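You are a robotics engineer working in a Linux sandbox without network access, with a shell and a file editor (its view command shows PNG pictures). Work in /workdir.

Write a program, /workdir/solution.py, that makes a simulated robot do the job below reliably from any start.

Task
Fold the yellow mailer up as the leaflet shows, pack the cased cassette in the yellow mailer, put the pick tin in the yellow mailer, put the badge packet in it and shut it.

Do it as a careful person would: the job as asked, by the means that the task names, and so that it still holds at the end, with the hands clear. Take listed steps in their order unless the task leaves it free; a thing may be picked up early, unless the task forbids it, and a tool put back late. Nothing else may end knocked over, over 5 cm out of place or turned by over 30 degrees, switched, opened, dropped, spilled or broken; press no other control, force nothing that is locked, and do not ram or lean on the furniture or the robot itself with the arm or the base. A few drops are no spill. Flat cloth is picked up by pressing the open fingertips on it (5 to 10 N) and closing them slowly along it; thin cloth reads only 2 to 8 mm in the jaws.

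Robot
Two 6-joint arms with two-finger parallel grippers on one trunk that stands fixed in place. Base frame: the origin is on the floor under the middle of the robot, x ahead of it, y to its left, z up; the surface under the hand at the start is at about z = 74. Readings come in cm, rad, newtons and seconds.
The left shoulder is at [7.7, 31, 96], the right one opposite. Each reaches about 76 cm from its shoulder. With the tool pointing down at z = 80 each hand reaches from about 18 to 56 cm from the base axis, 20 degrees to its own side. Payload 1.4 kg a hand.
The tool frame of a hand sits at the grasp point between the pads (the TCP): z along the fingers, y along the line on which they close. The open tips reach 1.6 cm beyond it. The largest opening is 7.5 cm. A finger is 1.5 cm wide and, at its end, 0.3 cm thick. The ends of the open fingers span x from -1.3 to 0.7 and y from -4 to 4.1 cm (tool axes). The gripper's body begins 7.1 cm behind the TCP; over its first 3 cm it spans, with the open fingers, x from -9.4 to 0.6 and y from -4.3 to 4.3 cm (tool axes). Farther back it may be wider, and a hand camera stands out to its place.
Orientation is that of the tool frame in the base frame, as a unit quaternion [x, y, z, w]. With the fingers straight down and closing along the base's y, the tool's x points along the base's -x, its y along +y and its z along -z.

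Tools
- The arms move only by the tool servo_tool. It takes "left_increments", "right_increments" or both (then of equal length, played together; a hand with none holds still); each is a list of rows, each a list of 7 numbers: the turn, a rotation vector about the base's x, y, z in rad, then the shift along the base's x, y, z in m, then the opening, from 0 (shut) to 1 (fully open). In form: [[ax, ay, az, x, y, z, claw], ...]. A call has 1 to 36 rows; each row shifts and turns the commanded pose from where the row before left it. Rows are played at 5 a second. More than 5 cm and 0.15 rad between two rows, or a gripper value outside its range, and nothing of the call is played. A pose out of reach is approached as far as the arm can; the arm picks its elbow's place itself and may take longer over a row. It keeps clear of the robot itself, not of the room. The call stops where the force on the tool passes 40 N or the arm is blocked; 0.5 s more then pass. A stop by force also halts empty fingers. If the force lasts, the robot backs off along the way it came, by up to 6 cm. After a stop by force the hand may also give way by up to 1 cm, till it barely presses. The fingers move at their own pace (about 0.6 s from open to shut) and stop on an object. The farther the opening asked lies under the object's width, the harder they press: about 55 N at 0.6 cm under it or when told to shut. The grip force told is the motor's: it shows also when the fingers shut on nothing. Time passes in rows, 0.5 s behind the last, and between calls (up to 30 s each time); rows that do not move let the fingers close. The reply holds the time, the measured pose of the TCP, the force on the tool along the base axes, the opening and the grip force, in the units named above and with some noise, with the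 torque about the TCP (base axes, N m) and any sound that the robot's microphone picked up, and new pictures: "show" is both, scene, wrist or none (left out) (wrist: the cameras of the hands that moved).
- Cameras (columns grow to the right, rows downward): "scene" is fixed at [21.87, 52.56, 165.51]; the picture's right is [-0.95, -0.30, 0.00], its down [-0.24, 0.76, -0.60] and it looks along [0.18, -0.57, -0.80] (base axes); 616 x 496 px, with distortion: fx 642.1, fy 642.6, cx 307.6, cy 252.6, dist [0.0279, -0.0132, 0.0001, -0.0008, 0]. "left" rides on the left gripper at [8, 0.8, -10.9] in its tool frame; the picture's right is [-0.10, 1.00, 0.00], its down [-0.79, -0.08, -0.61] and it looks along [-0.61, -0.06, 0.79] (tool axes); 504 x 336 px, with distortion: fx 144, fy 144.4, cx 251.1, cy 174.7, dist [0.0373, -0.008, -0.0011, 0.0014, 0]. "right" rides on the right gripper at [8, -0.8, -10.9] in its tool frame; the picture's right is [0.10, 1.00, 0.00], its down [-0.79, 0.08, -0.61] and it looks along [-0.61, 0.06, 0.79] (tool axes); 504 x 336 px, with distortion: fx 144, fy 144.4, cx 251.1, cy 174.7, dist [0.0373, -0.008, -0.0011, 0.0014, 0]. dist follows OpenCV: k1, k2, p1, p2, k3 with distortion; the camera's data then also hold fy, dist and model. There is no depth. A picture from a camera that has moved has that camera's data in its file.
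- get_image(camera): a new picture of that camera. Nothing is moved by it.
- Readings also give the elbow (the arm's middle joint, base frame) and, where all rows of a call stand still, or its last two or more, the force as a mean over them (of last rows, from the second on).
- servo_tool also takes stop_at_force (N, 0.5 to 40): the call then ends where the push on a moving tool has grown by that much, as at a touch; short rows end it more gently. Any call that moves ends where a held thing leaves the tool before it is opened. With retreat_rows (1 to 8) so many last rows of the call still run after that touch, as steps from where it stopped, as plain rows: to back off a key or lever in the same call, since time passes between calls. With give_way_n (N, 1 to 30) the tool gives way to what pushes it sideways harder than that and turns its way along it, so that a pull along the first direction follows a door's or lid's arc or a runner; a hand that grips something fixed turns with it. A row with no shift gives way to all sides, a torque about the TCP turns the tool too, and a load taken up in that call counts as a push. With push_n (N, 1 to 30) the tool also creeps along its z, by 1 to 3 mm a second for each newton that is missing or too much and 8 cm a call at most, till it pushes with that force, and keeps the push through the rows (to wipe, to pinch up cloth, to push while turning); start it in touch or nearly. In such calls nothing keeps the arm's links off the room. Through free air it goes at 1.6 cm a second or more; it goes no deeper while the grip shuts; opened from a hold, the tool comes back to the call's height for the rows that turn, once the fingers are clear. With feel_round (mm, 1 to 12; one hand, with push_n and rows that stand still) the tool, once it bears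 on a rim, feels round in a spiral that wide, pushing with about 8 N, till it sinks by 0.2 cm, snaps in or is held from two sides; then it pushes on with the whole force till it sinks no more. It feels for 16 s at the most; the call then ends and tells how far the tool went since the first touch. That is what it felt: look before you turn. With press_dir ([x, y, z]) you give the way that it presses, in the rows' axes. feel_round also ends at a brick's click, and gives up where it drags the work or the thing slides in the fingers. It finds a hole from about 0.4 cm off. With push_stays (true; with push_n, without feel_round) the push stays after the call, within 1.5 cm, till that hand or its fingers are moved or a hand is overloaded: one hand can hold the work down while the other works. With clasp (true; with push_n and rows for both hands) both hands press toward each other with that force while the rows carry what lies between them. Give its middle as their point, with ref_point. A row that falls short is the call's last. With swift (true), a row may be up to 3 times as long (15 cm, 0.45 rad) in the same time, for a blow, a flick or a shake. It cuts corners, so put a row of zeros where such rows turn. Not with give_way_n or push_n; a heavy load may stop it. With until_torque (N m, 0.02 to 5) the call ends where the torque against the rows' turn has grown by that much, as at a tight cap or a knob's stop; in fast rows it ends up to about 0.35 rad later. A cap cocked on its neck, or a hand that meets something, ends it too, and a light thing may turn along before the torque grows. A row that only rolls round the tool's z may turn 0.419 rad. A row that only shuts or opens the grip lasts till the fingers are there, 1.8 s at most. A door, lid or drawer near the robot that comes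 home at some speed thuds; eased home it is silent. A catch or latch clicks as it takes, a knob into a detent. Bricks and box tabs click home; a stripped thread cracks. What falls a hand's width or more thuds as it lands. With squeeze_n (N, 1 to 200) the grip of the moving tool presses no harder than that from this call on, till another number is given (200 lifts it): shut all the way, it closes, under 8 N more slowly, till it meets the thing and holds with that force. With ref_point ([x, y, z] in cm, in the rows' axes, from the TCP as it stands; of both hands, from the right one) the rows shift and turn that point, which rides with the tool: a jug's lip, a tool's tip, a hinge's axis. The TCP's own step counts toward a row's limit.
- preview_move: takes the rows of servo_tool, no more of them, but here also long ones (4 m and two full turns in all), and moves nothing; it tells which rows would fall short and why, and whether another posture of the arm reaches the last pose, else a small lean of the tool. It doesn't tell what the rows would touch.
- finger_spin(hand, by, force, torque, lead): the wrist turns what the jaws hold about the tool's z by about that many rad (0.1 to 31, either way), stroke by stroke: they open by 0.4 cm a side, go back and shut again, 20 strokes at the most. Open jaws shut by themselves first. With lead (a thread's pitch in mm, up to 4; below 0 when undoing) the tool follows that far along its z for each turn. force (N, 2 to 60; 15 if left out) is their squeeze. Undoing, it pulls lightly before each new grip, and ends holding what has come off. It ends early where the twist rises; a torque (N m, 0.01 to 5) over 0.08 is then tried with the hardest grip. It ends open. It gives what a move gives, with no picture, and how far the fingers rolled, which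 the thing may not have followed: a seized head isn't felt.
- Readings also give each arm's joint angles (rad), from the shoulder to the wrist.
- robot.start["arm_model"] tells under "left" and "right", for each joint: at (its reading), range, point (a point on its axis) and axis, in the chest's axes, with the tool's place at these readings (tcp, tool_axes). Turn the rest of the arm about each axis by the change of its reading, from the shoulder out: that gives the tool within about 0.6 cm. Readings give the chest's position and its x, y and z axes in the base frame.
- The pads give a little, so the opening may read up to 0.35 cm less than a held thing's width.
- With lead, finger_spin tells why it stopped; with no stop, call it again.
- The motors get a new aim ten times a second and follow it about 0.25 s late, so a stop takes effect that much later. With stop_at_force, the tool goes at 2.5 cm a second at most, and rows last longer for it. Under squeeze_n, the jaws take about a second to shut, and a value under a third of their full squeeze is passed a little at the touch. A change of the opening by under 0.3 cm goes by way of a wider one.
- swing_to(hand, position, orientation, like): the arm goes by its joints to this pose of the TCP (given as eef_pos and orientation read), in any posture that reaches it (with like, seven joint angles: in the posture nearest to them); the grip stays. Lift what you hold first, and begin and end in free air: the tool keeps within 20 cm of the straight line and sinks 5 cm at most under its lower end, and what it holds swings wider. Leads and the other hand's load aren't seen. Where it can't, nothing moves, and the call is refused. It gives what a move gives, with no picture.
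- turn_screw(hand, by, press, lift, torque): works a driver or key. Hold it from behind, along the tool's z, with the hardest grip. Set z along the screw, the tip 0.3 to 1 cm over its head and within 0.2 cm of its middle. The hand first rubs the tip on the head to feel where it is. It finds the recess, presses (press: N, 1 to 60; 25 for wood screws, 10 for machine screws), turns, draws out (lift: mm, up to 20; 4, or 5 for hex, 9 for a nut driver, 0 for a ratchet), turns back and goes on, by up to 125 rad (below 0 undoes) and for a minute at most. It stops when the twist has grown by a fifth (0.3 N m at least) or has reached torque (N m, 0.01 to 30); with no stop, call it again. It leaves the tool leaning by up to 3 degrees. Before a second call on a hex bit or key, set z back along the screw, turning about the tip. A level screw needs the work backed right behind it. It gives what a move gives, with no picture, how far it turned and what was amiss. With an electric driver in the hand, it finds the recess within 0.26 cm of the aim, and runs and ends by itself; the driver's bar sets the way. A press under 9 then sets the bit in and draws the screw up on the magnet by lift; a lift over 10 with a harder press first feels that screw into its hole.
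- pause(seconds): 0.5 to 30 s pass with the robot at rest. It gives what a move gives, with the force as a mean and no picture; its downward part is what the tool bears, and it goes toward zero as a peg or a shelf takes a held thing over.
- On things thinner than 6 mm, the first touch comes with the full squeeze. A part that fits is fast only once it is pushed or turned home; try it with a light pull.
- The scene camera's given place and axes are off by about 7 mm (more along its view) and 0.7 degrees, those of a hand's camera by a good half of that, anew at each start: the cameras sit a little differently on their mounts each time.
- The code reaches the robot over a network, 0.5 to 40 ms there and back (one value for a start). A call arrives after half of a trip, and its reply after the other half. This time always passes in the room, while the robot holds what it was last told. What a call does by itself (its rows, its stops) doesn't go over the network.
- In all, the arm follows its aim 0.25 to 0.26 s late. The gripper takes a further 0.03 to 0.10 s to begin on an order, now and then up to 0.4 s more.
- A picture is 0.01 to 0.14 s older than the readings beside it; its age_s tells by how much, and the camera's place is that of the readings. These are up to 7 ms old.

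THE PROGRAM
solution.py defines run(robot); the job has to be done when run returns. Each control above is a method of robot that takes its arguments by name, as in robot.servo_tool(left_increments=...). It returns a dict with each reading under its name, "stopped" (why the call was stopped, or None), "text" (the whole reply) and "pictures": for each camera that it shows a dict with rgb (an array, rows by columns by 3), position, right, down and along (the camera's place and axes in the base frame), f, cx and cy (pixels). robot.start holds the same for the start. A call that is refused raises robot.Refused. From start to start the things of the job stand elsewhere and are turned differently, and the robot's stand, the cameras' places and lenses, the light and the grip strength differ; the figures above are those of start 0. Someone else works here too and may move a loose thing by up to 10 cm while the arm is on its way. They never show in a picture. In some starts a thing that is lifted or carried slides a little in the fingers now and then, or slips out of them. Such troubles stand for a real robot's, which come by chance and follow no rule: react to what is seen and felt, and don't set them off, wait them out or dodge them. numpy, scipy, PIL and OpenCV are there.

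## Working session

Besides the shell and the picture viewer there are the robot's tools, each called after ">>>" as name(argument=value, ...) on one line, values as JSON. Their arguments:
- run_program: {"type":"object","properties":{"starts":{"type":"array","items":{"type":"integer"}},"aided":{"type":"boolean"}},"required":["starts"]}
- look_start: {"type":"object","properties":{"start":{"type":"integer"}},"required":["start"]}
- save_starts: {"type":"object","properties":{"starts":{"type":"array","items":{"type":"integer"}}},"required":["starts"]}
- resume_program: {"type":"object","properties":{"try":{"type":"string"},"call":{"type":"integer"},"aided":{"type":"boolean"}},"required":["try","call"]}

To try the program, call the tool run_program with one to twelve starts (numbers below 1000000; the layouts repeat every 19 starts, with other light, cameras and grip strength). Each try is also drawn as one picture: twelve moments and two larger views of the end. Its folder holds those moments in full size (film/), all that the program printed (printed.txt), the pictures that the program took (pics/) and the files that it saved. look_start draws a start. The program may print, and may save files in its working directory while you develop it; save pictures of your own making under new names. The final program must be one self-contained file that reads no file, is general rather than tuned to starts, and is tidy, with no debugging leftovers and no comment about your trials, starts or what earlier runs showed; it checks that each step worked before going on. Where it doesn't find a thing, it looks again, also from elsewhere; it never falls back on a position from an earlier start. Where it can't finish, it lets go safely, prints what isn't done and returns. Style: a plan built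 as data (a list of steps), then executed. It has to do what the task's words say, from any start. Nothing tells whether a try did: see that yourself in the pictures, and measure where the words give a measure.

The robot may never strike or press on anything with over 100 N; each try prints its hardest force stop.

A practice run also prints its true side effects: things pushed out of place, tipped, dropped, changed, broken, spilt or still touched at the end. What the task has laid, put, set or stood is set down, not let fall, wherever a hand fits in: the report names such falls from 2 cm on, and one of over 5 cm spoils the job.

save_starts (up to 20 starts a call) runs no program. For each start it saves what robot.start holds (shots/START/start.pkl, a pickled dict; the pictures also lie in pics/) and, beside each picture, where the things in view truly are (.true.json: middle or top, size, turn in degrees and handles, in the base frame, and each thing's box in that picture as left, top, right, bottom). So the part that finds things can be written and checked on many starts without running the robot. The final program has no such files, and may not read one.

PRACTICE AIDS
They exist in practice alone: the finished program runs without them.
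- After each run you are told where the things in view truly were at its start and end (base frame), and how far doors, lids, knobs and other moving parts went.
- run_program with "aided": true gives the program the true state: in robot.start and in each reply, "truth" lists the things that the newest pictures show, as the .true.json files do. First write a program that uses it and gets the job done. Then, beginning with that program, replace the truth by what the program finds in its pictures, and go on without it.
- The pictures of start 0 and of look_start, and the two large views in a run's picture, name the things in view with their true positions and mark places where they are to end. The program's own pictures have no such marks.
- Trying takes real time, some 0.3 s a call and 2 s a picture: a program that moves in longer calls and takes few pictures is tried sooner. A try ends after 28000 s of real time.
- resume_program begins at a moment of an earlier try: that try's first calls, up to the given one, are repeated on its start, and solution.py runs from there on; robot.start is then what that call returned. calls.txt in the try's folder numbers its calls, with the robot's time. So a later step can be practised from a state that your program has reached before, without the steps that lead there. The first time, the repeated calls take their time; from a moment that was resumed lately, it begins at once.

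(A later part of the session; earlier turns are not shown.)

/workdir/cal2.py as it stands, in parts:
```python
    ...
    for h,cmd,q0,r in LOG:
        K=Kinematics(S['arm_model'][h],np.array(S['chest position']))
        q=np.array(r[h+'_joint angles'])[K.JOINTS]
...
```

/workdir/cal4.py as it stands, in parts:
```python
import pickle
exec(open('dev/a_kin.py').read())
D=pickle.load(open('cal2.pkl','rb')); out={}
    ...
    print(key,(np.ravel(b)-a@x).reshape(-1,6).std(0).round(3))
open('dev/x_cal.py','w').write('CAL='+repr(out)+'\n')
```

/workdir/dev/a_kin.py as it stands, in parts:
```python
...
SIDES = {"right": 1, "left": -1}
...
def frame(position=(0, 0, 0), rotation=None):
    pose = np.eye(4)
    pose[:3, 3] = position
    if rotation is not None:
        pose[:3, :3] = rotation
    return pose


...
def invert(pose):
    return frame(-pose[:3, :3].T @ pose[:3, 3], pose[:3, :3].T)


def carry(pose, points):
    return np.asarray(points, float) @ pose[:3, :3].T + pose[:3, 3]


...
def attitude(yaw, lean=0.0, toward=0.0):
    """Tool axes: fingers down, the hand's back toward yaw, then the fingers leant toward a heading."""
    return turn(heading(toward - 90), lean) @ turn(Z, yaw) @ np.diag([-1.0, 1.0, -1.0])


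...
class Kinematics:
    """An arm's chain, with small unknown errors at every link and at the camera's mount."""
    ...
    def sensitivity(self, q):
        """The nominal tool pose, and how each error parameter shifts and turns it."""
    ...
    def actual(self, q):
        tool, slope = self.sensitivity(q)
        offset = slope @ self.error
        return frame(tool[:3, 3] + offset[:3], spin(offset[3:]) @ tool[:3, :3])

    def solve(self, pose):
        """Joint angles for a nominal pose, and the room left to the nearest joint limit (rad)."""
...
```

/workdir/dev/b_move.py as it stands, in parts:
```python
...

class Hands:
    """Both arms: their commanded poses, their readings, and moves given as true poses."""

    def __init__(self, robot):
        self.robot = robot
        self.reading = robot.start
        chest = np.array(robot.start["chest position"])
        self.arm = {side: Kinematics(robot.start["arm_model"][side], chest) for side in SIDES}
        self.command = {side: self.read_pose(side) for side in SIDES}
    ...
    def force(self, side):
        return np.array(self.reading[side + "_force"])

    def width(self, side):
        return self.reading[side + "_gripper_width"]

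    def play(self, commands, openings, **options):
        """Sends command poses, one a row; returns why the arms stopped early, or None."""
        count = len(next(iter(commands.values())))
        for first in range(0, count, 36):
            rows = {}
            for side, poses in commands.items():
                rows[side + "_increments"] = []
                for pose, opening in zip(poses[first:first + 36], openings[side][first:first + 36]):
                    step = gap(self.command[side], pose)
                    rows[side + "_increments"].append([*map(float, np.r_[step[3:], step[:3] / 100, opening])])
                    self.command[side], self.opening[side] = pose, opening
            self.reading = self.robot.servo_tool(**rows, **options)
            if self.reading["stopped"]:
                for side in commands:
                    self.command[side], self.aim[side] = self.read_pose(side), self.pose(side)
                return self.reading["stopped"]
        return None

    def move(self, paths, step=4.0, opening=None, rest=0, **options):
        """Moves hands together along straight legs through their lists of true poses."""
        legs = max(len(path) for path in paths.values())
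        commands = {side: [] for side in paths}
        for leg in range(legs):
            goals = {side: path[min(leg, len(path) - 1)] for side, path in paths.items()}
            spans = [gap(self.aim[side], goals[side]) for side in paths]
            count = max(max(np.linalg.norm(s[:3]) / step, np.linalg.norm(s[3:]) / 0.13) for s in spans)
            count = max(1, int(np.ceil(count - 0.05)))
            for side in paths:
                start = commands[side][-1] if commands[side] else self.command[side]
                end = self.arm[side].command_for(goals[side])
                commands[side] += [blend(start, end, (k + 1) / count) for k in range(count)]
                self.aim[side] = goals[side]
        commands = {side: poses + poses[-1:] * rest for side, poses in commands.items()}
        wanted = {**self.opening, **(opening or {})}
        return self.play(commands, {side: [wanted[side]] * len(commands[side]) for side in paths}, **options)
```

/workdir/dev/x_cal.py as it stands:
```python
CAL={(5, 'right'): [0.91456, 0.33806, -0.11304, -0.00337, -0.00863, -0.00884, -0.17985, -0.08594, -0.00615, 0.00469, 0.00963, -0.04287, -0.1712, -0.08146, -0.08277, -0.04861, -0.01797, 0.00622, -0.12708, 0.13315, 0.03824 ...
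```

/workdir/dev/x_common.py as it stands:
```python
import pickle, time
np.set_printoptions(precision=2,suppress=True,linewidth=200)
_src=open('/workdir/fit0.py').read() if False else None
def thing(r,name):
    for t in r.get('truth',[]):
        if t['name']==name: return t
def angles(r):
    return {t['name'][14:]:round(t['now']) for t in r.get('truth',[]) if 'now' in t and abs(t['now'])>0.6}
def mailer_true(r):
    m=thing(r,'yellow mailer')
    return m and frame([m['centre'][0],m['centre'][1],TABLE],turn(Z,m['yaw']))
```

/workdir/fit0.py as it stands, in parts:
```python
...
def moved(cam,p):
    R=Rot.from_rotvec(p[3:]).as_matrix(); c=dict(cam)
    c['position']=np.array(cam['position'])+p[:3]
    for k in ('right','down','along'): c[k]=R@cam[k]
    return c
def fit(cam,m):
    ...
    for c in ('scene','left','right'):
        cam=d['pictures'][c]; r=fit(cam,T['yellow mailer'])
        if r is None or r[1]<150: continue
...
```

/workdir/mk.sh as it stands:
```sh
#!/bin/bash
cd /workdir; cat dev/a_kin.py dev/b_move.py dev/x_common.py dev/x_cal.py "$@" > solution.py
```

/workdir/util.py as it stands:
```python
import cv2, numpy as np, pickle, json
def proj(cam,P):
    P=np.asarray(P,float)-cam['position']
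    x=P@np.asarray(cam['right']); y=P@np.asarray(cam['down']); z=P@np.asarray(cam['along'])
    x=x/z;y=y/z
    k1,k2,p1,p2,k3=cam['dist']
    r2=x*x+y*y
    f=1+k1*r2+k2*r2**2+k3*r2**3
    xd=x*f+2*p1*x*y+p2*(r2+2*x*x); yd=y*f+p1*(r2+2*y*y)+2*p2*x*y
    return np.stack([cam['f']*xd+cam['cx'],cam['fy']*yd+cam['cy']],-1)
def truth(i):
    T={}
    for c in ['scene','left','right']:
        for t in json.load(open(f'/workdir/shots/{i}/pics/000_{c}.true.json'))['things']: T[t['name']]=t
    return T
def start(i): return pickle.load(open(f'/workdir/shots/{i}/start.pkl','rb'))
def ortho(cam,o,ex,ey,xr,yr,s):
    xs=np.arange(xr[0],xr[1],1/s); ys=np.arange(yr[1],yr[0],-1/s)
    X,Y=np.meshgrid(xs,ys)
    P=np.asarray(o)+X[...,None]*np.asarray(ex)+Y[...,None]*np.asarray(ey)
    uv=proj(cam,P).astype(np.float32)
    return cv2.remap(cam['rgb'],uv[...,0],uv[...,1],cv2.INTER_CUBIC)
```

View /workdir/v/a.png

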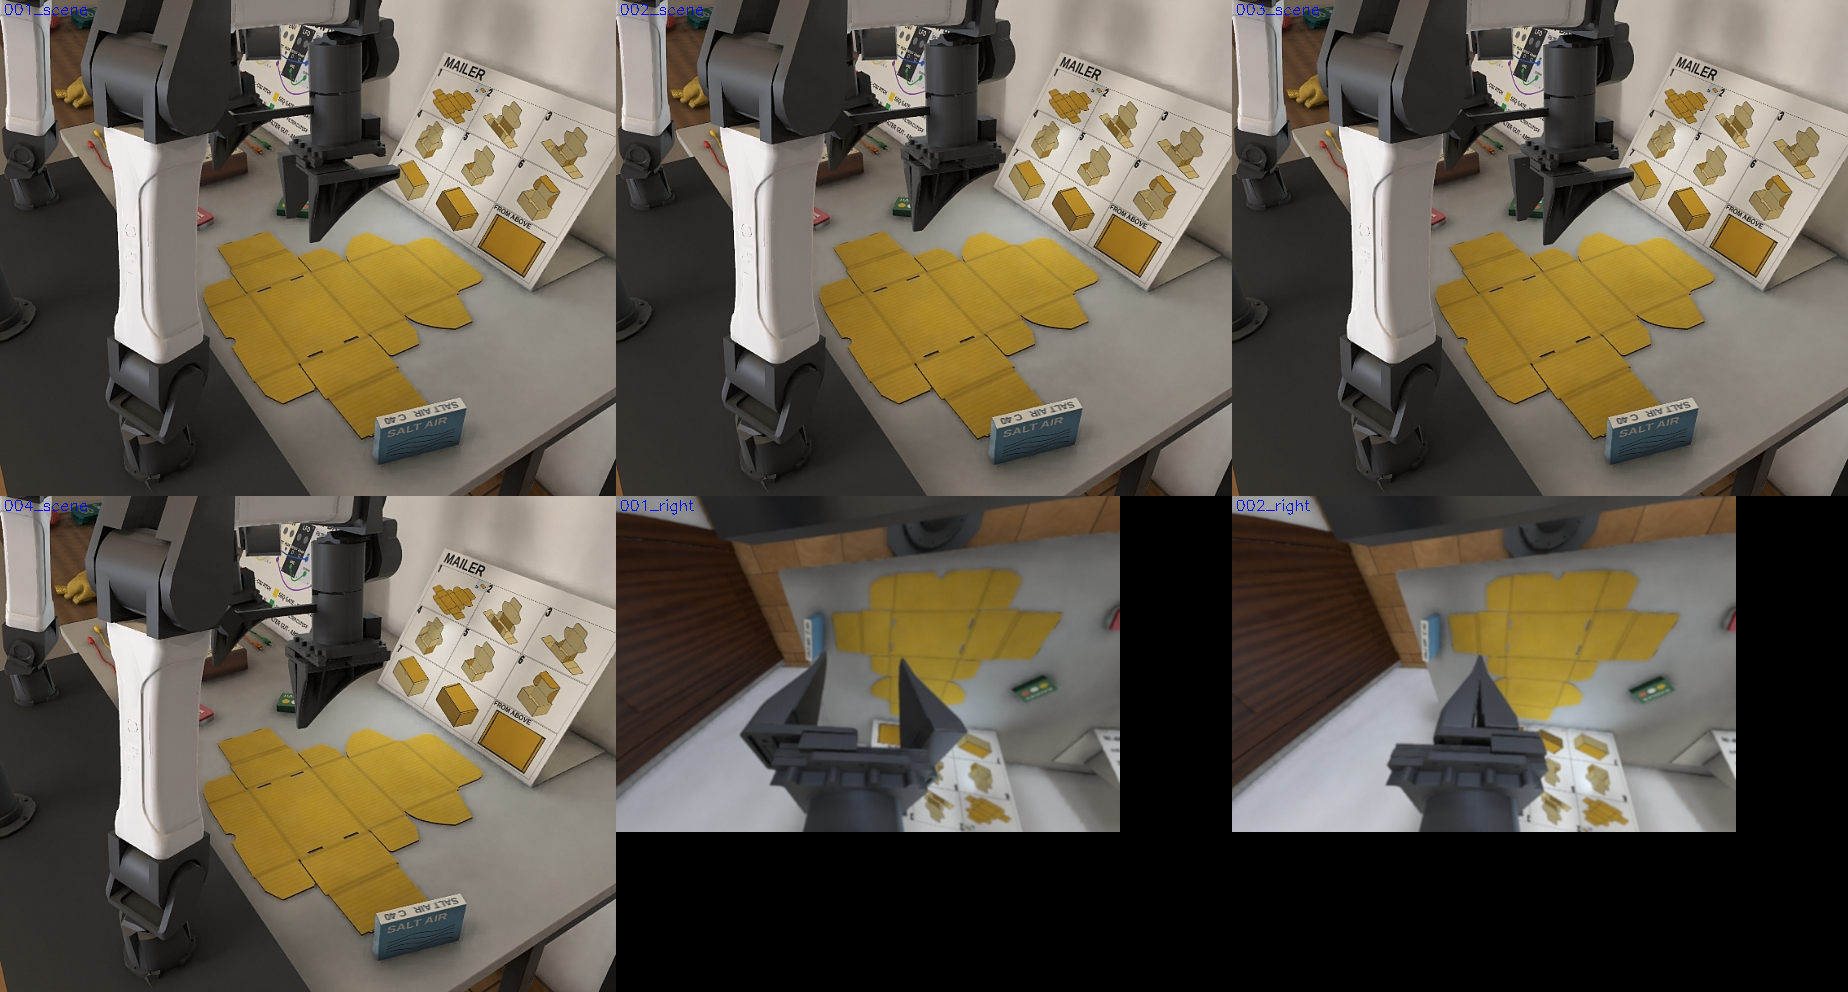

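```bash
cd /workdir; cat > t2.py <<'E'
import fit0,pickle
from util import *
exec(open('dev/a_kin.py').read()); exec(open('dev/x_cal.py').read())
S=start(5); K=Kinematics(S['arm_model']['right'],np.array(S['chest position'])); K.error=np.array(CAL[5,'right'])
def grid(a,xr,yr,s):
    a=np.clip(a[...,::-1].astype(float)*1.8,0,255).astype(np.uint8).copy()
    for k in range(xr[0],xr[1]):
        x=int((k-xr[0])*s); cv2.line(a,(x,0),(x,a.shape[0] if k%2==0 else 8),(255,0,0)); cv2.putText(a,str(k),(x,20),0,.4,(0,0,255))
    for k in range(yr[0],yr[1]):
        y=int((yr[1]-k)*s); cv2.line(a,(0,y),(a.shape[1] if k%2==0 else 8,y),(255,0,0)); cv2.putText(a,str(-k),(10,y),0,.4,(0,0,255))
    return a
r=pickle.load(open('runs/005_start5/g6.pkl','rb')); T=K.actual(np.array(r['right_joint angles'])[K.JOINTS])
c=r['pictures']['scene']; c=fit0.moved(c,fit0.fit(c,truth(5)['yellow mailer'])[0])
a=grid(ortho(c,carry(T,[0,-0.5,0]),T[:3,0],-T[:3,2],(-13,12),(-3,24),32),(-13,12),(-3,24),32)
out=[a]
for f in ('g1','g2'):
    r=pickle.load(open(f'runs/005_start5/{f}.pkl','rb')); c=r['pictures']['right']
    T=frame(r['right_eef_pos'],Rotation.from_quat(r['right_orientation']).as_matrix())
    out.append(grid(ortho(c,carry(T,[0.6,0,0]),T[:3,1],-T[:3,2],(-8,8),(-3,10),33.2),(-8,8),(-3,10),33.2))
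b=np.vstack(out[1:]); cv2.imwrite('v/a.png',np.hstack([a,b[:a.shape[0]]]))
E
python3 t2.py
```

```text
(no output)
```

View /workdir/v/a.png

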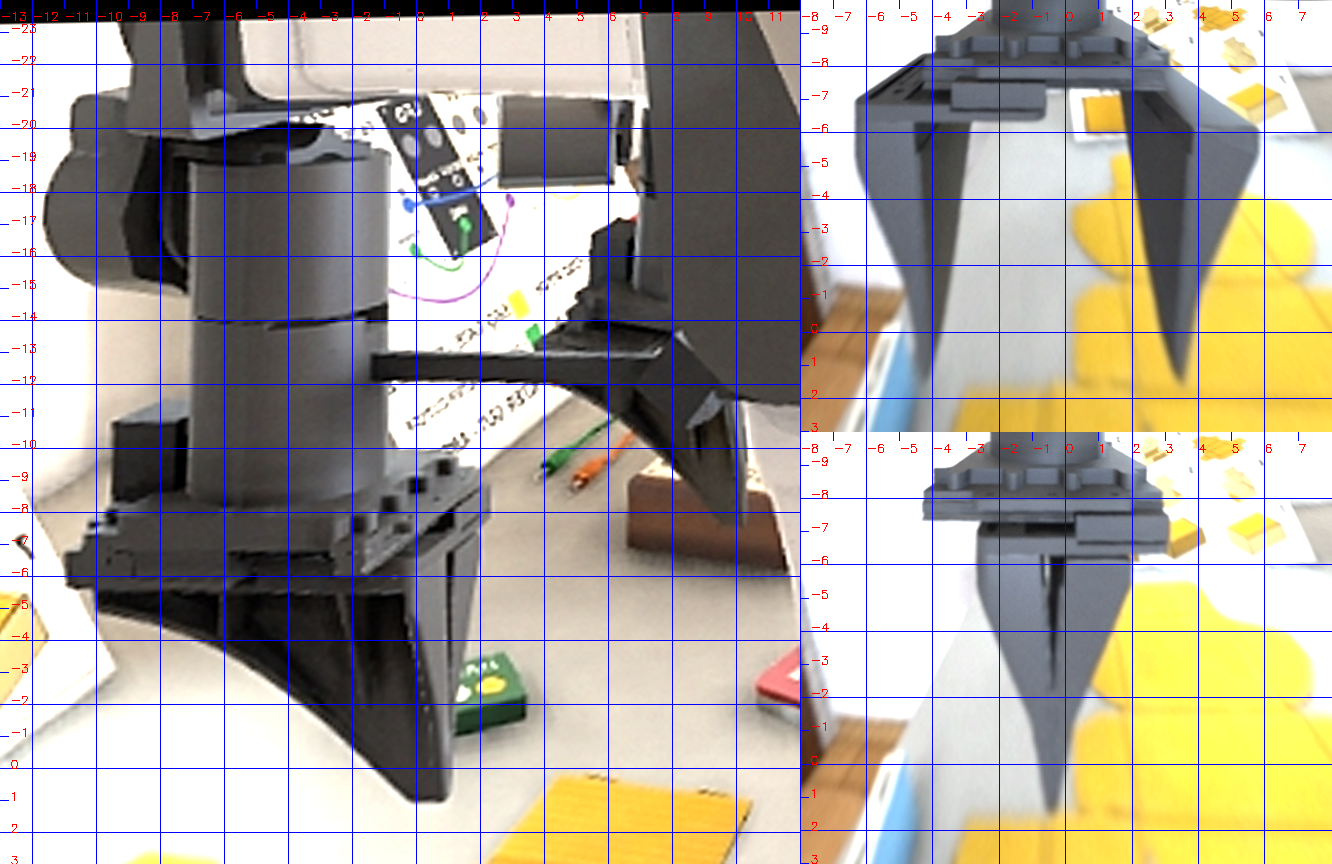

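```bash
cd /workdir; python3 - <<'E'
s=open('dev/b_move.py').read()
s=s.replace("""        commands = {side: poses + poses[-1:] * rest""","""        for side, poses in commands.items():
            for pose in poses:
                if self.arm[side].solve(pose)[1] < 0:
                    raise Trouble(f"the {side} hand cannot reach {pose[:3, 3].round()} {self.arm[side].solve(pose)}")
        commands = {side: poses + poses[-1:] * rest""")
s=s.replace('class Hands:','class Trouble(Exception):\n    """A step did not work out."""\n\n\nclass Hands:')
open('dev/b_move.py','w').write(s)
E
cat >> dev/x_common.py <<'E'
class Lab:
    def __init__(s,robot,start):
        s.H=Hands(robot); s.M=mailer_true(robot.start); s.robot=robot; s.A={}
        for h in SIDES:
            s.H.arm[h].error=np.array(CAL[start,h]); s.H.aim[h]=s.H.pose(h)
            s.H.opening[h]=min(1.0,max(0.0,round(s.H.width(h)/7.5,1)))
    def P(s,x,y,z,yaw=0,lean=0,toward=0,tip=(0.1,0,1.6)):
        R=s.M[:3,:3]@attitude(yaw+90,lean,toward+90); return frame(carry(s.M,[x,y,z])-R@tip,R)
    def rep(s,tag,h='right',upd=False):
        H=s.H;T=H.pose(h); r=H.reading; m=thing(r,'yellow mailer')
        print(tag,int(r['time_s']),r['stopped'] or '',carry(invert(s.M),carry(T,[0.1,0,1.6])),H.force(h),angles(r),m and (m['centre'],m['yaw'],m['tilt']),*[l for l in r['text'].split('\n') if 'sound' in l or 'hear' in l])
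        if upd and m: s.M=mailer_true(r)
    def go(s,l=None,r=None,gl=None,gr=None,**k):
        p={};g={}
        for h,a,b in (('left',l,gl),('right',r,gr)):
            if a is not None: p[h]=a if isinstance(a,list) else [a]
            if b is not None: g[h]=b; p.setdefault(h,[s.H.aim[h]])
        return s.H.move(p,opening=g,**k)
E
cat > dev/x3.py <<'E'
def run(robot):
    L=Lab(robot,5); P=L.P; go=L.go; rep=L.rep
    go(P(-8,0,8,-90,35,-90),P(6,-14.5,8,90),1,0)
    go(P(-8,0,1,-90,35,-90),P(6,-14.5,1,90))
    go(P(-8,0,-2.2,-90,35,-90),P(6,-14.5,-0.3,90),step=0.6,rest=1);rep('l','left');rep('r')
    def arc(a,rad,y0=-5.9): return (y0-rad*np.cos(np.radians(a)),0.15+rad*np.sin(np.radians(a)))
    go(r=P(6,-13.2,-0.3,90),step=0.3);rep('r')
    go(r=P(6,-12.6,-0.3,90),step=0.3);rep('r')
    for a in (5,10,20,30):
        go(r=P(6,*arc(a,6.6),90),step=0.3);rep(a)
    go(r=P(6,*arc(40,5.5),90),step=0.3,show='both');rep(40)
    for top in (60,75,90,105,120,135):
        go(r=[P(6,*arc(a,5.5),90,max(0,a-90)*0.6,0) for a in range(45,top+1,15)],step=0.7);rep(f'at {top}')
        go(r=[P(6,*arc(a,5.5),90,max(0,a-90)*0.6,0) for a in range(top,29,-15)],step=1.5);rep(f'   free')
        L.H.reading=robot.pause(seconds=3); rep('   3s')
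    L.H.reading=robot.pause(seconds=20); rep('   20s')
    go(r=P(6,-14,8,90),show='both')
E
./mk.sh dev/x3.py
```

```text
(no output)
```

>>> run_program(starts=[5], aided=true)

```text
start 5: the program ran to its end; ended at 87 s after 30 calls; force stops 0; side effects: mailer is still touched; picture: runs/006_start5/film.png
truly, at the start (base frame, cm): yellow mailer middle [36.1, -8.6, 74.1], turned -93.0 degrees; cased cassette middle [34.6, -37.5, 77.4], turned -16.0 degrees; yellow mailer inside top [36.5, -8.6, 74.3], turned -93.0 degrees; pick tin middle [32.4, 27.2, 74.8], turned 105.0 degrees; badge packet middle [51.2, 19.6, 74.8], turned -42.0 degrees; yellow mailer left inner wall middle [37.1, 12.3, 74.1], turned to 0.0 degrees (shut 90.0, open 0.0); yellow mailer left wall top middle [36.9, 8.4, 74.1], turned to 0.0 degrees (shut 90.0, open 0.0); yellow mailer left front ear middle [27.2, 3.5, 74.1], turned to -0.0 degrees (shut 90.0, open 0.0); yellow mailer left outer wall middle [36.7, 4.4, 74.1], turned to -0.0 degrees (shut 90.0, open 0.0); yellow mailer right front ear middle [26.1, -19.8, 74.1], turned to -0.0 degrees (shut 90.0, open 0.0); yellow mailer front wall middle [26.6, -8.2, 74.1], turned to -0.0 degrees (shut 90.0, open 0.0); yellow mailer right outer wall middle [35.5, -21.6, 74.1], turned to -0.0 degrees (shut 90.0, open 0.0); yellow mailer left back ear middle [46.1, 2.6, 74.1], turned to 0.0 degrees (shut 90.0, open 0.0); yellow mailer right wall top middle [35.3, -25.6, 74.1], turned to 0.0 degrees (shut 90.0, open 0.0); yellow mailer right inner wall middle [35.1, -29.5, 74.1], turned to 0.0 degrees (shut 90.0, open 0.0); yellow mailer right back ear middle [44.9, -20.7, 74.1], turned to 0.0 degrees (shut 90.0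, open 0.0)
truly, at the end (base frame, cm): yellow mailer middle [36.6, -9.3, 74.1], turned -92.0 degrees; cased cassette middle [34.6, -37.5, 77.4], turned -16.0 degrees; yellow mailer inside top [37.0, -9.3, 74.3], turned -92.0 degrees; pick tin middle [32.4, 27.2, 74.8], turned 105.0 degrees; badge packet middle [51.2, 19.6, 74.8], turned -42.0 degrees; yellow mailer left outer wall middle [37.1, 3.7, 74.2], turned to 0.0 degrees (shut 90.0, open 0.0); yellow mailer left wall top middle [37.2, 7.7, 74.2], turned to -0.0 degrees (shut 90.0, open 0.0); yellow mailer left back ear middle [46.4, 2.0, 74.2], turned to 0.0 degrees (shut 90.0, open 0.0); yellow mailer left front ear middle [27.6, 2.7, 74.2], turned to 0.0 degrees (shut 90.0, open 0.0); yellow mailer front wall middle [27.1, -9.0, 74.2], turned to 0.6 degrees (shut 90.0, open 0.0); yellow mailer left inner wall middle [37.4, 11.6, 74.2], turned to -0.0 degrees (shut 90.0, open 0.0); yellow mailer right front ear middle [26.7, -20.6, 74.2], turned to -0.0 degrees (shut 90.0, open 0.0); yellow mailer back wall middle [46.1, -9.7, 74.1], turned to 0.0 degrees (shut 90.0, open 0.0); yellow mailer left lid wing middle [55.9, 0.9, 74.2], turned to 0.0 degrees (shut 90.0, open 0.0); yellow mailer right outer wall middle [36.1, -22.3, 74.2], turned to -0.0 degrees (shut 90.0, open 0.0); yellow mailer right wall top middle [35.9, -26.3, 74.2], turned to -0.0 degrees (shut 90.0, open 0.0)
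truly, parts that move: yellow mailer left inner wall turns from 90 (shut) to 0 (open) degrees: 0 at the start, 0 to 0 on the way, -0 at the end; yellow mailer left wall top turns from 90 (shut) to 0 (open) degrees: 0 at the start, 0 to 0 on the way, -0 at the end; yellow mailer left front ear turns from 90 (shut) to 0 (open) degrees: -0 at the start, -0 to -0 on the way, 0 at the end; yellow mailer left outer wall turns from 90 (shut) to 0 (open) degrees: -0 at the start, -0 to -0 on the way, 0 at the end; yellow mailer right front ear turns from 90 (shut) to 0 (open) degrees: -0 at the start, -0 to -0 on the way, -0 at the end; yellow mailer front wall turns from 90 (shut) to 0 (open) degrees: -0 at the start, -0 to 0.7 on the way, 0.6 at the end; yellow mailer right outer wall turns from 90 (shut) to 0 (open) degrees: -0 at the start, -0 to -0 on the way, -0 at the end; yellow mailer left back ear turns from 90 (shut) to 0 (open) degrees: 0 at the start, 0 to 0 on the way, 0 at the end
 -92.0, 0)
r 7  [  6.12 -13.51   0.  ] [-1.7 -0.6  0.6] {} ([36.4, -9.0, 74.1], -92.0, 0)
r 8  [  6.19 -13.11   0.01] [-3.4  1.7  1.6] {} ([36.4, -9.0, 74.1], -92.0, 0)
5 10  [  6.09 -12.75   0.63] [ 0.7  1.  -1.2] {'front wall': 1} ([36.5, -9.1, 74.1], -92.0, 0)
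10 11  [  5.99 -12.68   1.25] [-0.9  0.6 -1.3] {'front wall': 1} ([36.5, -9.1, 74.1], -92.0, 0)
20 12  [  6.01 -12.35   2.4 ] [ 0.8  0.3 -0.5] {'front wall': 1} ([36.5, -9.1, 74.1], -92.0, 0)
30 13  [  5.97 -11.85   3.32] [-0.8  0.6 -0.8] {'front wall': 1} ([36.5, -9.1, 74.1], -92.0, 0)
40 15  [  5.84 -10.14   3.84] [-0.7  0.7 -0.4] {'front wall': 1} ([36.5, -9.1, 74.1], -92.0, 0)
at 60 16  [ 5.99 -8.71  4.98] [-3.6 -1.9 -0.9] {'front wall': 1} ([36.5, -9.1, 74.1], -92.0, 0)
   free 18  [  5.81 -10.49   3.27] [-0.9 -1.9  1.2] {'front wall': 1} ([36.5, -9.1, 74.1], -92.0, 0)
   3s 21  [  5.86 -10.53   3.19] [ 0.5 -0.7  0.7] {'front wall': 1} ([36.5, -9.1, 74.1], -92.0, 0)
at 75 23  [ 5.93 -7.34  5.63] [-2.1 -2.1  0. ] {'front wall': 1} ([36.5, -9.1, 74.1], -92.0, 0)
   free 25  [  5.91 -10.42   3.22] [2.5 2.  0.4] {'front wall': 1} ([36.5, -9.1, 74.1], -92.0, 0)
   3s 28  [  5.94 -10.48   3.2 ] [ 0.1  0.2 -0.2] {'front wall': 1} ([36.5, -9.1, 74.1], -92.0, 0)
at 90 31  [ 5.91 -5.8   5.9 ] [-5.5 -3.   0.5] {'front wall': 1} ([36.5, -9.1, 74.1], -92.0, 0)
   free 33  [  5.89 -10.38   3.25] [-0.1  0.2  1.1] {'front wall': 1} ([36.5, -9.1, 74.1], -92.0, 0)
   3s 36  [  5.93 -10.42   3.26] [ 0.9 -0.6  1.3] {'front wall': 1} ([36.5, -9.1, 74.1], -92.0, 0)
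at 105 40  [ 6.2  -4.37  5.46] [-1.4  0.4 -0.8] {'front wall': 1} ([36.5, -9.2, 74.1], -92.0, 0)
   free 42  [  6.09 -10.17   3.33] [ 0.6 -0.9  1.8] {'front wall': 1} ([36.5, -9.2, 74.1], -92.0, 0)
   3s 45  [  6.07 -10.2    3.33] [ 0.3 -0.6  1.2] {'front wall': 1} ([36.5, -9.2, 74.1], -92.0, 0)
at 120 49  [ 6.12 -2.93  5.05] [ 2.9  2.1 -0.2] {'front wall': 1} ([36.5, -9.2, 74.1], -92.0, 0)
   free 51  [  6.03 -10.16   3.34] [1.1 0.6 1.5] {'front wall': 1} ([36.5, -9.2, 74.1], -92.0, 0)
   3s 55  [  6.07 -10.19   3.35] [0.5 0.2 0.9] {'front wall': 1} ([36.5, -9.2, 74.1], -92.0, 0)
at 135 59  [ 5.98 -1.71  4.46] [1.3 0.2 2.1] {'front wall': 1} ([36.5, -9.2, 74.1], -92.0, 0)
   free 62  [  5.93 -10.13   3.27] [ 0.6 -0.5  1.1] {'front wall': 1} ([36.5, -9.2, 74.1], -92.0, 0)
   3s 65  [  6.02 -10.21   3.24] [-0.3 -0.1  1.4] {'front wall': 1} ([36.6, -9.3, 74.1], -92.0, 0)
   20s 86  [  6.   -10.19   3.24] [-0.6 -0.4  0.7] {} ([36.6, -9.3, 74.1], -92.0, 0)
```

```bash
cd /workdir; head -3 runs/006_start5/printed.txt; cat > dev/x3.py <<'E'
def run(robot):
    L=Lab(robot,5); P=L.P; go=L.go; rep=L.rep
    go(P(-6,0,8,-90,35,-90),P(6,-14.5,8,90),1,0)
    go(P(-6,0,0.6,-90,35,-90),P(6,-14.5,1,90))
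    go(P(-6,0,0.2,-90,35,-90),rest=2,push_n=12,push_stays=True);rep('l','left',True)
    def arc(a,rad,y0=-5.9): return (y0-rad*np.cos(np.radians(a)),0.15+rad*np.sin(np.radians(a)))
    for lean,deep in ((0,1.0),(25,1.0),(40,1.0)):
        Q=lambda y,z:P(6,y,z,90,lean,0)
        go(r=[Q(-14.5,2),Q(-14.2,-0.4)],step=1,rest=1);rep(f'lean {lean}',upd=True)
        go(r=Q(-13.15+deep,-0.4),step=0.3);rep('in')
        go(r=Q(-13.15+deep,0.7),step=0.3);rep('up')
        go(r=Q(*arc(20,5.8)),step=0.3,show='scene');rep('20')
        go(r=[Q(-13,1),Q(-15,1)],step=1);rep('out')
E
./mk.sh dev/x3.py
```

```text
l 6  [-7.55  0.48  0.28] [-2.9  4.5 12.3] {} ([36.4, -9.0, 74.1], -92.0, 0)
r 6  [  5.97 -14.32   0.03] [0.6 0.6 1.1] {} ([36.4, -9.0, 74.1], -92.0, 0)
r 7  [  6.12 -13.51   0.  ] [-1.7 -0.6  0.6] {} ([36.4, -9.0, 74.1], -92.0, 0)
```

>>> run_program(starts=[5], aided=true)

```text
start 5: the program ran to its end; ended at 29 s after 18 calls; force stops 0; side effects: mailer is still touched; picture: runs/007_start5/film.png
truly, at the start (base frame, cm): yellow mailer middle [36.1, -8.6, 74.1], turned -93.0 degrees; cased cassette middle [34.6, -37.5, 77.4], turned -16.0 degrees; yellow mailer inside top [36.5, -8.6, 74.3], turned -93.0 degrees; pick tin middle [32.4, 27.2, 74.8], turned 105.0 degrees; badge packet middle [51.2, 19.6, 74.8], turned -42.0 degrees; yellow mailer left inner wall middle [37.1, 12.3, 74.1], turned to 0.0 degrees (shut 90.0, open 0.0); yellow mailer left wall top middle [36.9, 8.4, 74.1], turned to 0.0 degrees (shut 90.0, open 0.0); yellow mailer left front ear middle [27.2, 3.5, 74.1], turned to -0.0 degrees (shut 90.0, open 0.0); yellow mailer left outer wall middle [36.7, 4.4, 74.1], turned to -0.0 degrees (shut 90.0, open 0.0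); yellow mailer right front ear middle [26.1, -19.8, 74.1], turned to -0.0 degrees (shut 90.0, open 0.0); yellow mailer front wall middle [26.6, -8.2, 74.1], turned to -0.0 degrees (shut 90.0, open 0.0); yellow mailer right outer wall middle [35.5, -21.6, 74.1], turned to -0.0 degrees (shut 90.0, open 0.0); yellow mailer left back ear middle [46.1, 2.6, 74.1], turned to 0.0 degrees (shut 90.0, open 0.0); yellow mailer right wall top middle [35.3, -25.6, 74.1], turned to 0.0 degrees (shut 90.0, open 0.0); yellow mailer right inner wall middle [35.1, -29.5, 74.1], turned to 0.0 degrees (shut 90.0, open 0.0); yellow mailer right back ear middle [44.9, -20.7, 74.1], turned to 0.0 degrees (shut 90.0, open 0.0)
truly, at the end (base frame, cm): yellow mailer middle [36.8, -10.2, 74.1], turned -91.0 degrees; cased cassette middle [34.6, -37.5, 77.4], turned -16.0 degrees; yellow mailer inside top [37.2, -10.2, 74.3], turned -91.0 degrees; pick tin middle [32.4, 27.2, 74.8], turned 105.0 degrees; badge packet middle [51.2, 19.6, 74.8], turned -42.0 degrees; yellow mailer left outer wall middle [37.0, 2.8, 74.1], turned to 0.0 degrees (shut 90.0, open 0.0); yellow mailer right front ear middle [27.2, -21.7, 74.2], turned to 0.0 degrees (shut 90.0, open 0.0); yellow mailer front wall middle [27.3, -10.0, 74.2], turned to 0.7 degrees (shut 90.0, open 0.0); yellow mailer left back ear middle [46.4, 1.4, 74.2], turned to 0.0 degrees (shut 90.0, open 0.0); yellow mailer left wall top middle [37.0, 6.8, 74.2], turned to -0.0 degrees (shut 90.0, open 0.0); yellow mailer left front ear middle [27.6, 1.6, 74.2], turned to 0.0 degrees (shut 90.0, open 0.0); yellow mailer back wall middle [46.4, -10.3, 74.2], turned to -0.0 degrees (shut 90.0, open 0.0); yellow mailer left inner wall middle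 [37.1, 10.8, 74.2], turned to -0.0 degrees (shut 90.0, open 0.0); yellow mailer right outer wall middle [36.6, -23.2, 74.2], turned to 0.0 degrees (shut 90.0, open 0.0); yellow mailer left lid wing middle [55.9, 0.5, 74.2], turned to 0.0 degrees (shut 90.0, open 0.0); yellow mailer lid middle [55.8, -10.4, 74.2], turned to -0.0 degrees (shut 90.0, open 0.0)
truly, parts that move: yellow mailer left inner wall turns from 90 (shut) to 0 (open) degrees: 0 at the start, 0 to 0 on the way, -0 at the end; yellow mailer left wall top turns from 90 (shut) to 0 (open) degrees: 0 at the start, 0 to 0 on the way, -0 at the end; yellow mailer left front ear turns from 90 (shut) to 0 (open) degrees: -0 at the start, -0 to -0 on the way, 0 at the end; yellow mailer left outer wall turns from 90 (shut) to 0 (open) degrees: -0 at the start, -0 to -0 on the way, 0 at the end; yellow mailer right front ear turns from 90 (shut) to 0 (open) degrees: -0 at the start, -0 to -0 on the way, 0 at the end; yellow mailer front wall turns from 90 (shut) to 0 (open) degrees: -0 at the start, -0 to 0.7 on the way, 0.7 at the end; yellow mailer right outer wall turns from 90 (shut) to 0 (open) degrees: -0 at the start, -0 to 0.1 on the way, 0 at the end; yellow mailer left back ear turns from 90 (shut) to 0 (open) degrees: 0 at the start, 0 to 0 on the way, 0 at the end
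l 5  [-5.31  0.47  0.54] [-1.4  2.5  4.3] {} ([36.3, -9.0, 74.1], -92.0, 0)
lean 0 7  [  6.01 -14.05  -0.  ] [0.  0.6 4.3] {} ([36.5, -9.7, 74.2], -92.0, 0)
in 9  [  5.66 -13.21   0.02] [-4.   0.5  2.4] {} ([36.6, -9.9, 74.1], -92.0, 0)
up 10  [  6.12 -12.71   0.57] [-1.  -0.1 -2.4] {'front wall': 1} ([36.8, -10.1, 74.1], -91.0, 0)
20 12  [  5.87 -11.57   1.98] [ 0.  -0.6 -1. ] {'front wall': 1} ([36.8, -10.1, 74.1], -91.0, 0)
out 13  [  6.07 -15.03   1.06] [ 1.2  1.4 -0.5] {'front wall': 1} ([36.8, -10.1, 74.1], -91.0, 0)
lean 25 14  [  6.14 -14.93   1.28] [ 0.2  0.3 -0.6] {'front wall': 1} ([36.8, -10.1, 74.1], -91.0, 0)
in 17  [  6.   -12.79   1.38] [-0.9  0.9 -0.3] {'front wall': 1} ([36.8, -10.1, 74.1], -91.0, 0)
up 18  [  6.11 -12.88   2.21] [ 1.2  3.5 -2.4] {'front wall': 1} ([36.8, -10.1, 74.1], -91.0, 0)
20 20  [  6.24 -12.02   3.64] [ 0.  -0.1 -1.5] {'front wall': 1} ([36.8, -10.1, 74.1], -91.0, 0)
out 21  [  6.16 -15.25   2.57] [ 0.4 -1.8 -0.6] {'front wall': 1} ([36.8, -10.1, 74.1], -91.0, 0)
lean 40 22  [  6.16 -15.25   2.57] [ 1.2  0.8 -0.6] {'front wall': 1} ([36.8, -10.1, 74.1], -91.0, 0)
in 24  [  6.02 -13.09   2.72] [-0.9 -0.8  0.4] {'front wall': 1} ([36.8, -10.1, 74.1], -91.0, 0)
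up 25  [  6.07 -13.11   3.64] [-0.1  0.3 -1.1] {'front wall': 1} ([36.8, -10.1, 74.1], -91.0, 0)
20 27  [  6.21 -12.33   4.96] [-0.5 -0.7 -1.2] {'front wall': 1} ([36.8, -10.2, 74.1], -91.0, 0)
out 28  [  6.27 -15.68   3.97] [ 1.4  1.2 -0.2] {'front wall': 1} ([36.8, -10.2, 74.1], -91.0, 0)
```

```bash
cd /workdir; cat > t3.py <<'E'
import pickle
exec(open('dev/a_kin.py').read())
np.set_printoptions(precision=2,suppress=True,linewidth=200)
for s in (5,12):
  S,LOG=pickle.load(open(f'runs/004_start{s}/log.pkl','rb'))
  for hh in SIDES:
    A=[];B=[]
    for h,cmd,q0,r in LOG:
        if h!=hh: continue
        K=Kinematics(S['arm_model'][h],np.array(S['chest position']))
        q=np.array(r[h+'_joint angles'])[K.JOINTS]; J=K.sensitivity(q)[1][:,24:30]
        tau=J[:3].T@r[h+'_force']/100+J[3:].T@r[h+'_moment']
        A.append(q-K.solve(cmd)[0]);B.append(tau)
    A=np.array(A);B=np.array(B)
    print(s,hh,[ (np.polyfit(A[:,j],B[:,j],1)[0].round(0).item(),np.corrcoef(A[:,j],B[:,j])[0,1].round(2).item(),B[:,j].std().round(2).item()) for j in range(6)])
E
python3 t3.py
cat > t4.py <<'E'
from util import *
import fit0
o=[]
for i in (9,10,7,13):
    d=start(i); c=d['pictures']['scene']; c=fit0.moved(c,fit0.fit(c,truth(i)['yellow mailer'])[0])
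    a=ortho(c,[0,0,89.5],[0,-1,0],[1,0,0],(-55,55),(-25,25),6)[...,::-1].copy()
    for k in range(-20,25,5): cv2.putText(a,str(k),(0,(25-k)*6),0,.4,(0,0,255)); cv2.line(a,(20,(25-k)*6),(660,(25-k)*6),(255,0,0))
    for k in range(-50,55,10): cv2.putText(a,str(-k),((k+55)*6,10),0,.4,(0,0,255))
    o.append(a)
cv2.imwrite('v/a.png',np.vstack([np.hstack(o[:2]),np.hstack(o[2:])]))
E
python3 t4.py
```

```text
5 right [(13.0, 0.21, 0.2), (-5.0, -0.15, 0.23), (25.0, 0.17, 0.62), (-8.0, -0.1, 0.39), (-3.0, -0.22, 0.09), (-2.0, -0.14, 0.07)]
5 left [(1.0, 0.01, 0.26), (-4.0, -0.06, 0.52), (34.0, 0.2, 1.14), (-39.0, -0.31, 0.85), (1.0, 0.08, 0.09), (3.0, 0.19, 0.11)]
12 right [(26.0, 0.23, 0.36), (-5.0, -0.13, 0.31), (63.0, 0.49, 0.85), (-23.0, -0.27, 0.55), (-5.0, -0.17, 0.15), (5.0, 0.26, 0.09)]
12 left [(38.0, 0.33, 0.39), (-28.0, -0.62, 0.36), (80.0, 0.67, 0.99), (-55.0, -0.57, 0.71), (-7.0, -0.21, 0.16), (-9.0, -0.48, 0.09)]
```

View /workdir/v/a.png

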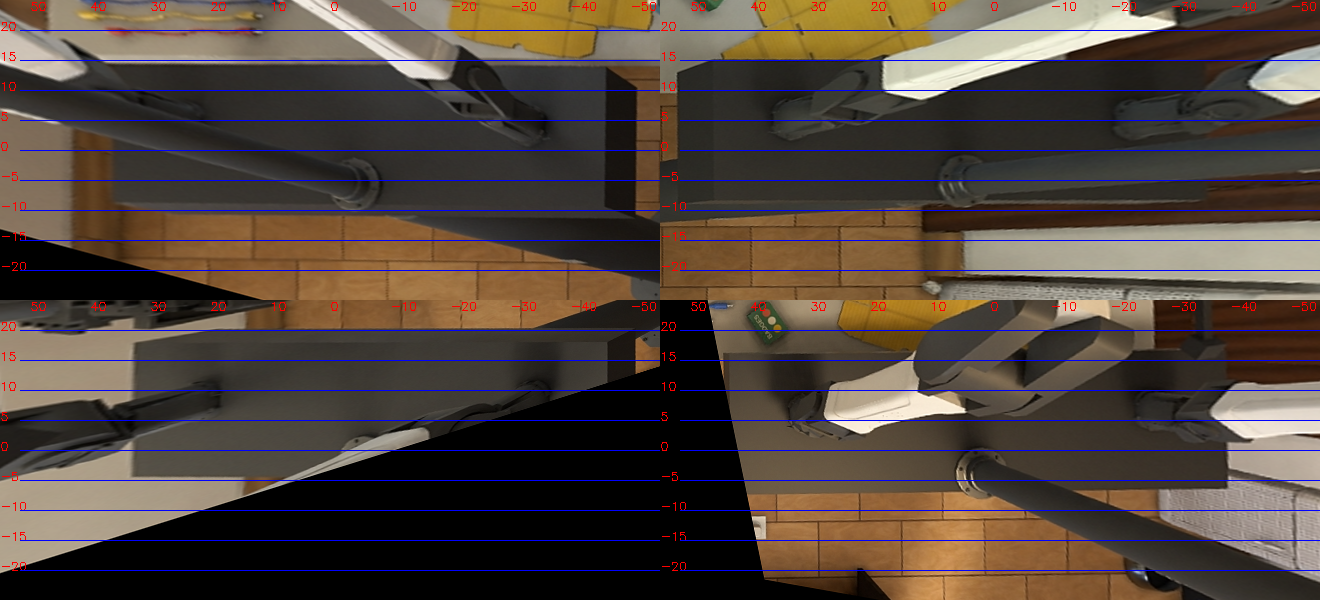

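```bash
cd /workdir; cat > t4.py <<'E'
from util import *
import fit0
o=[];s=3.6
for i in range(19):
    d=start(i); acc=0;W=0
    for n in ('left','right','scene'):
        c=d['pictures'][n]; f=fit0.fit(c,truth(i)['yellow mailer'])
        if f and f[2]<0.4: c=fit0.moved(c,f[0])
        c=dict(c); c['rgb']=np.dstack([c['rgb'],np.full(c['rgb'].shape[:2],255,np.uint8)])
        if n!='scene': c['rgb'][235:,130:375,3]=0
        a=ortho(c,[0,0,74],[0,-1,0],[1,0,0],(-55,65),(8,92),s).astype(float)
        xs=np.arange(-55,65,1/s); ys=np.arange(92,8,-1/s); X,Y=np.meshgrid(xs,ys); P=np.dstack([Y,-X,0*X+74])-c['position']
        cs=P@c['along']/np.linalg.norm(P,axis=-1)
        w=(a[...,3]>250)*(cs>0.4)*(np.clip(a[...,:3].max(-1),0,110)/110)**12*{'scene':0.02}.get(n,1)*(30/np.linalg.norm(P,axis=-1))**(0 if n=='scene' else 6)+1e-12
        acc=acc+a[...,:3]*w[...,None];W=W+w
    a=(acc/W[...,None]).astype(np.uint8)[...,::-1].copy()
    for k in range(20,90,10): cv2.putText(a,str(k),(0,int((92-k)*s)),0,.35,(0,0,255)); cv2.line(a,(18,int((92-k)*s)),(26,int((92-k)*s)),(255,0,0))
    cv2.line(a,(0,int(76*s)),(500,int(76*s)),(0,0,255));cv2.line(a,(int(55*s),0),(int(55*s),400),(0,0,255))
    cv2.putText(a,str(i),(30,20),0,.7,(255,0,0),2)
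    o.append(a)
o.append(0*o[0])
cv2.imwrite('v/a.png',np.vstack([np.hstack(o[k:k+4]) for k in range(0,20,4)]))
E
python3 t4.py
```

```text
(no output)
```

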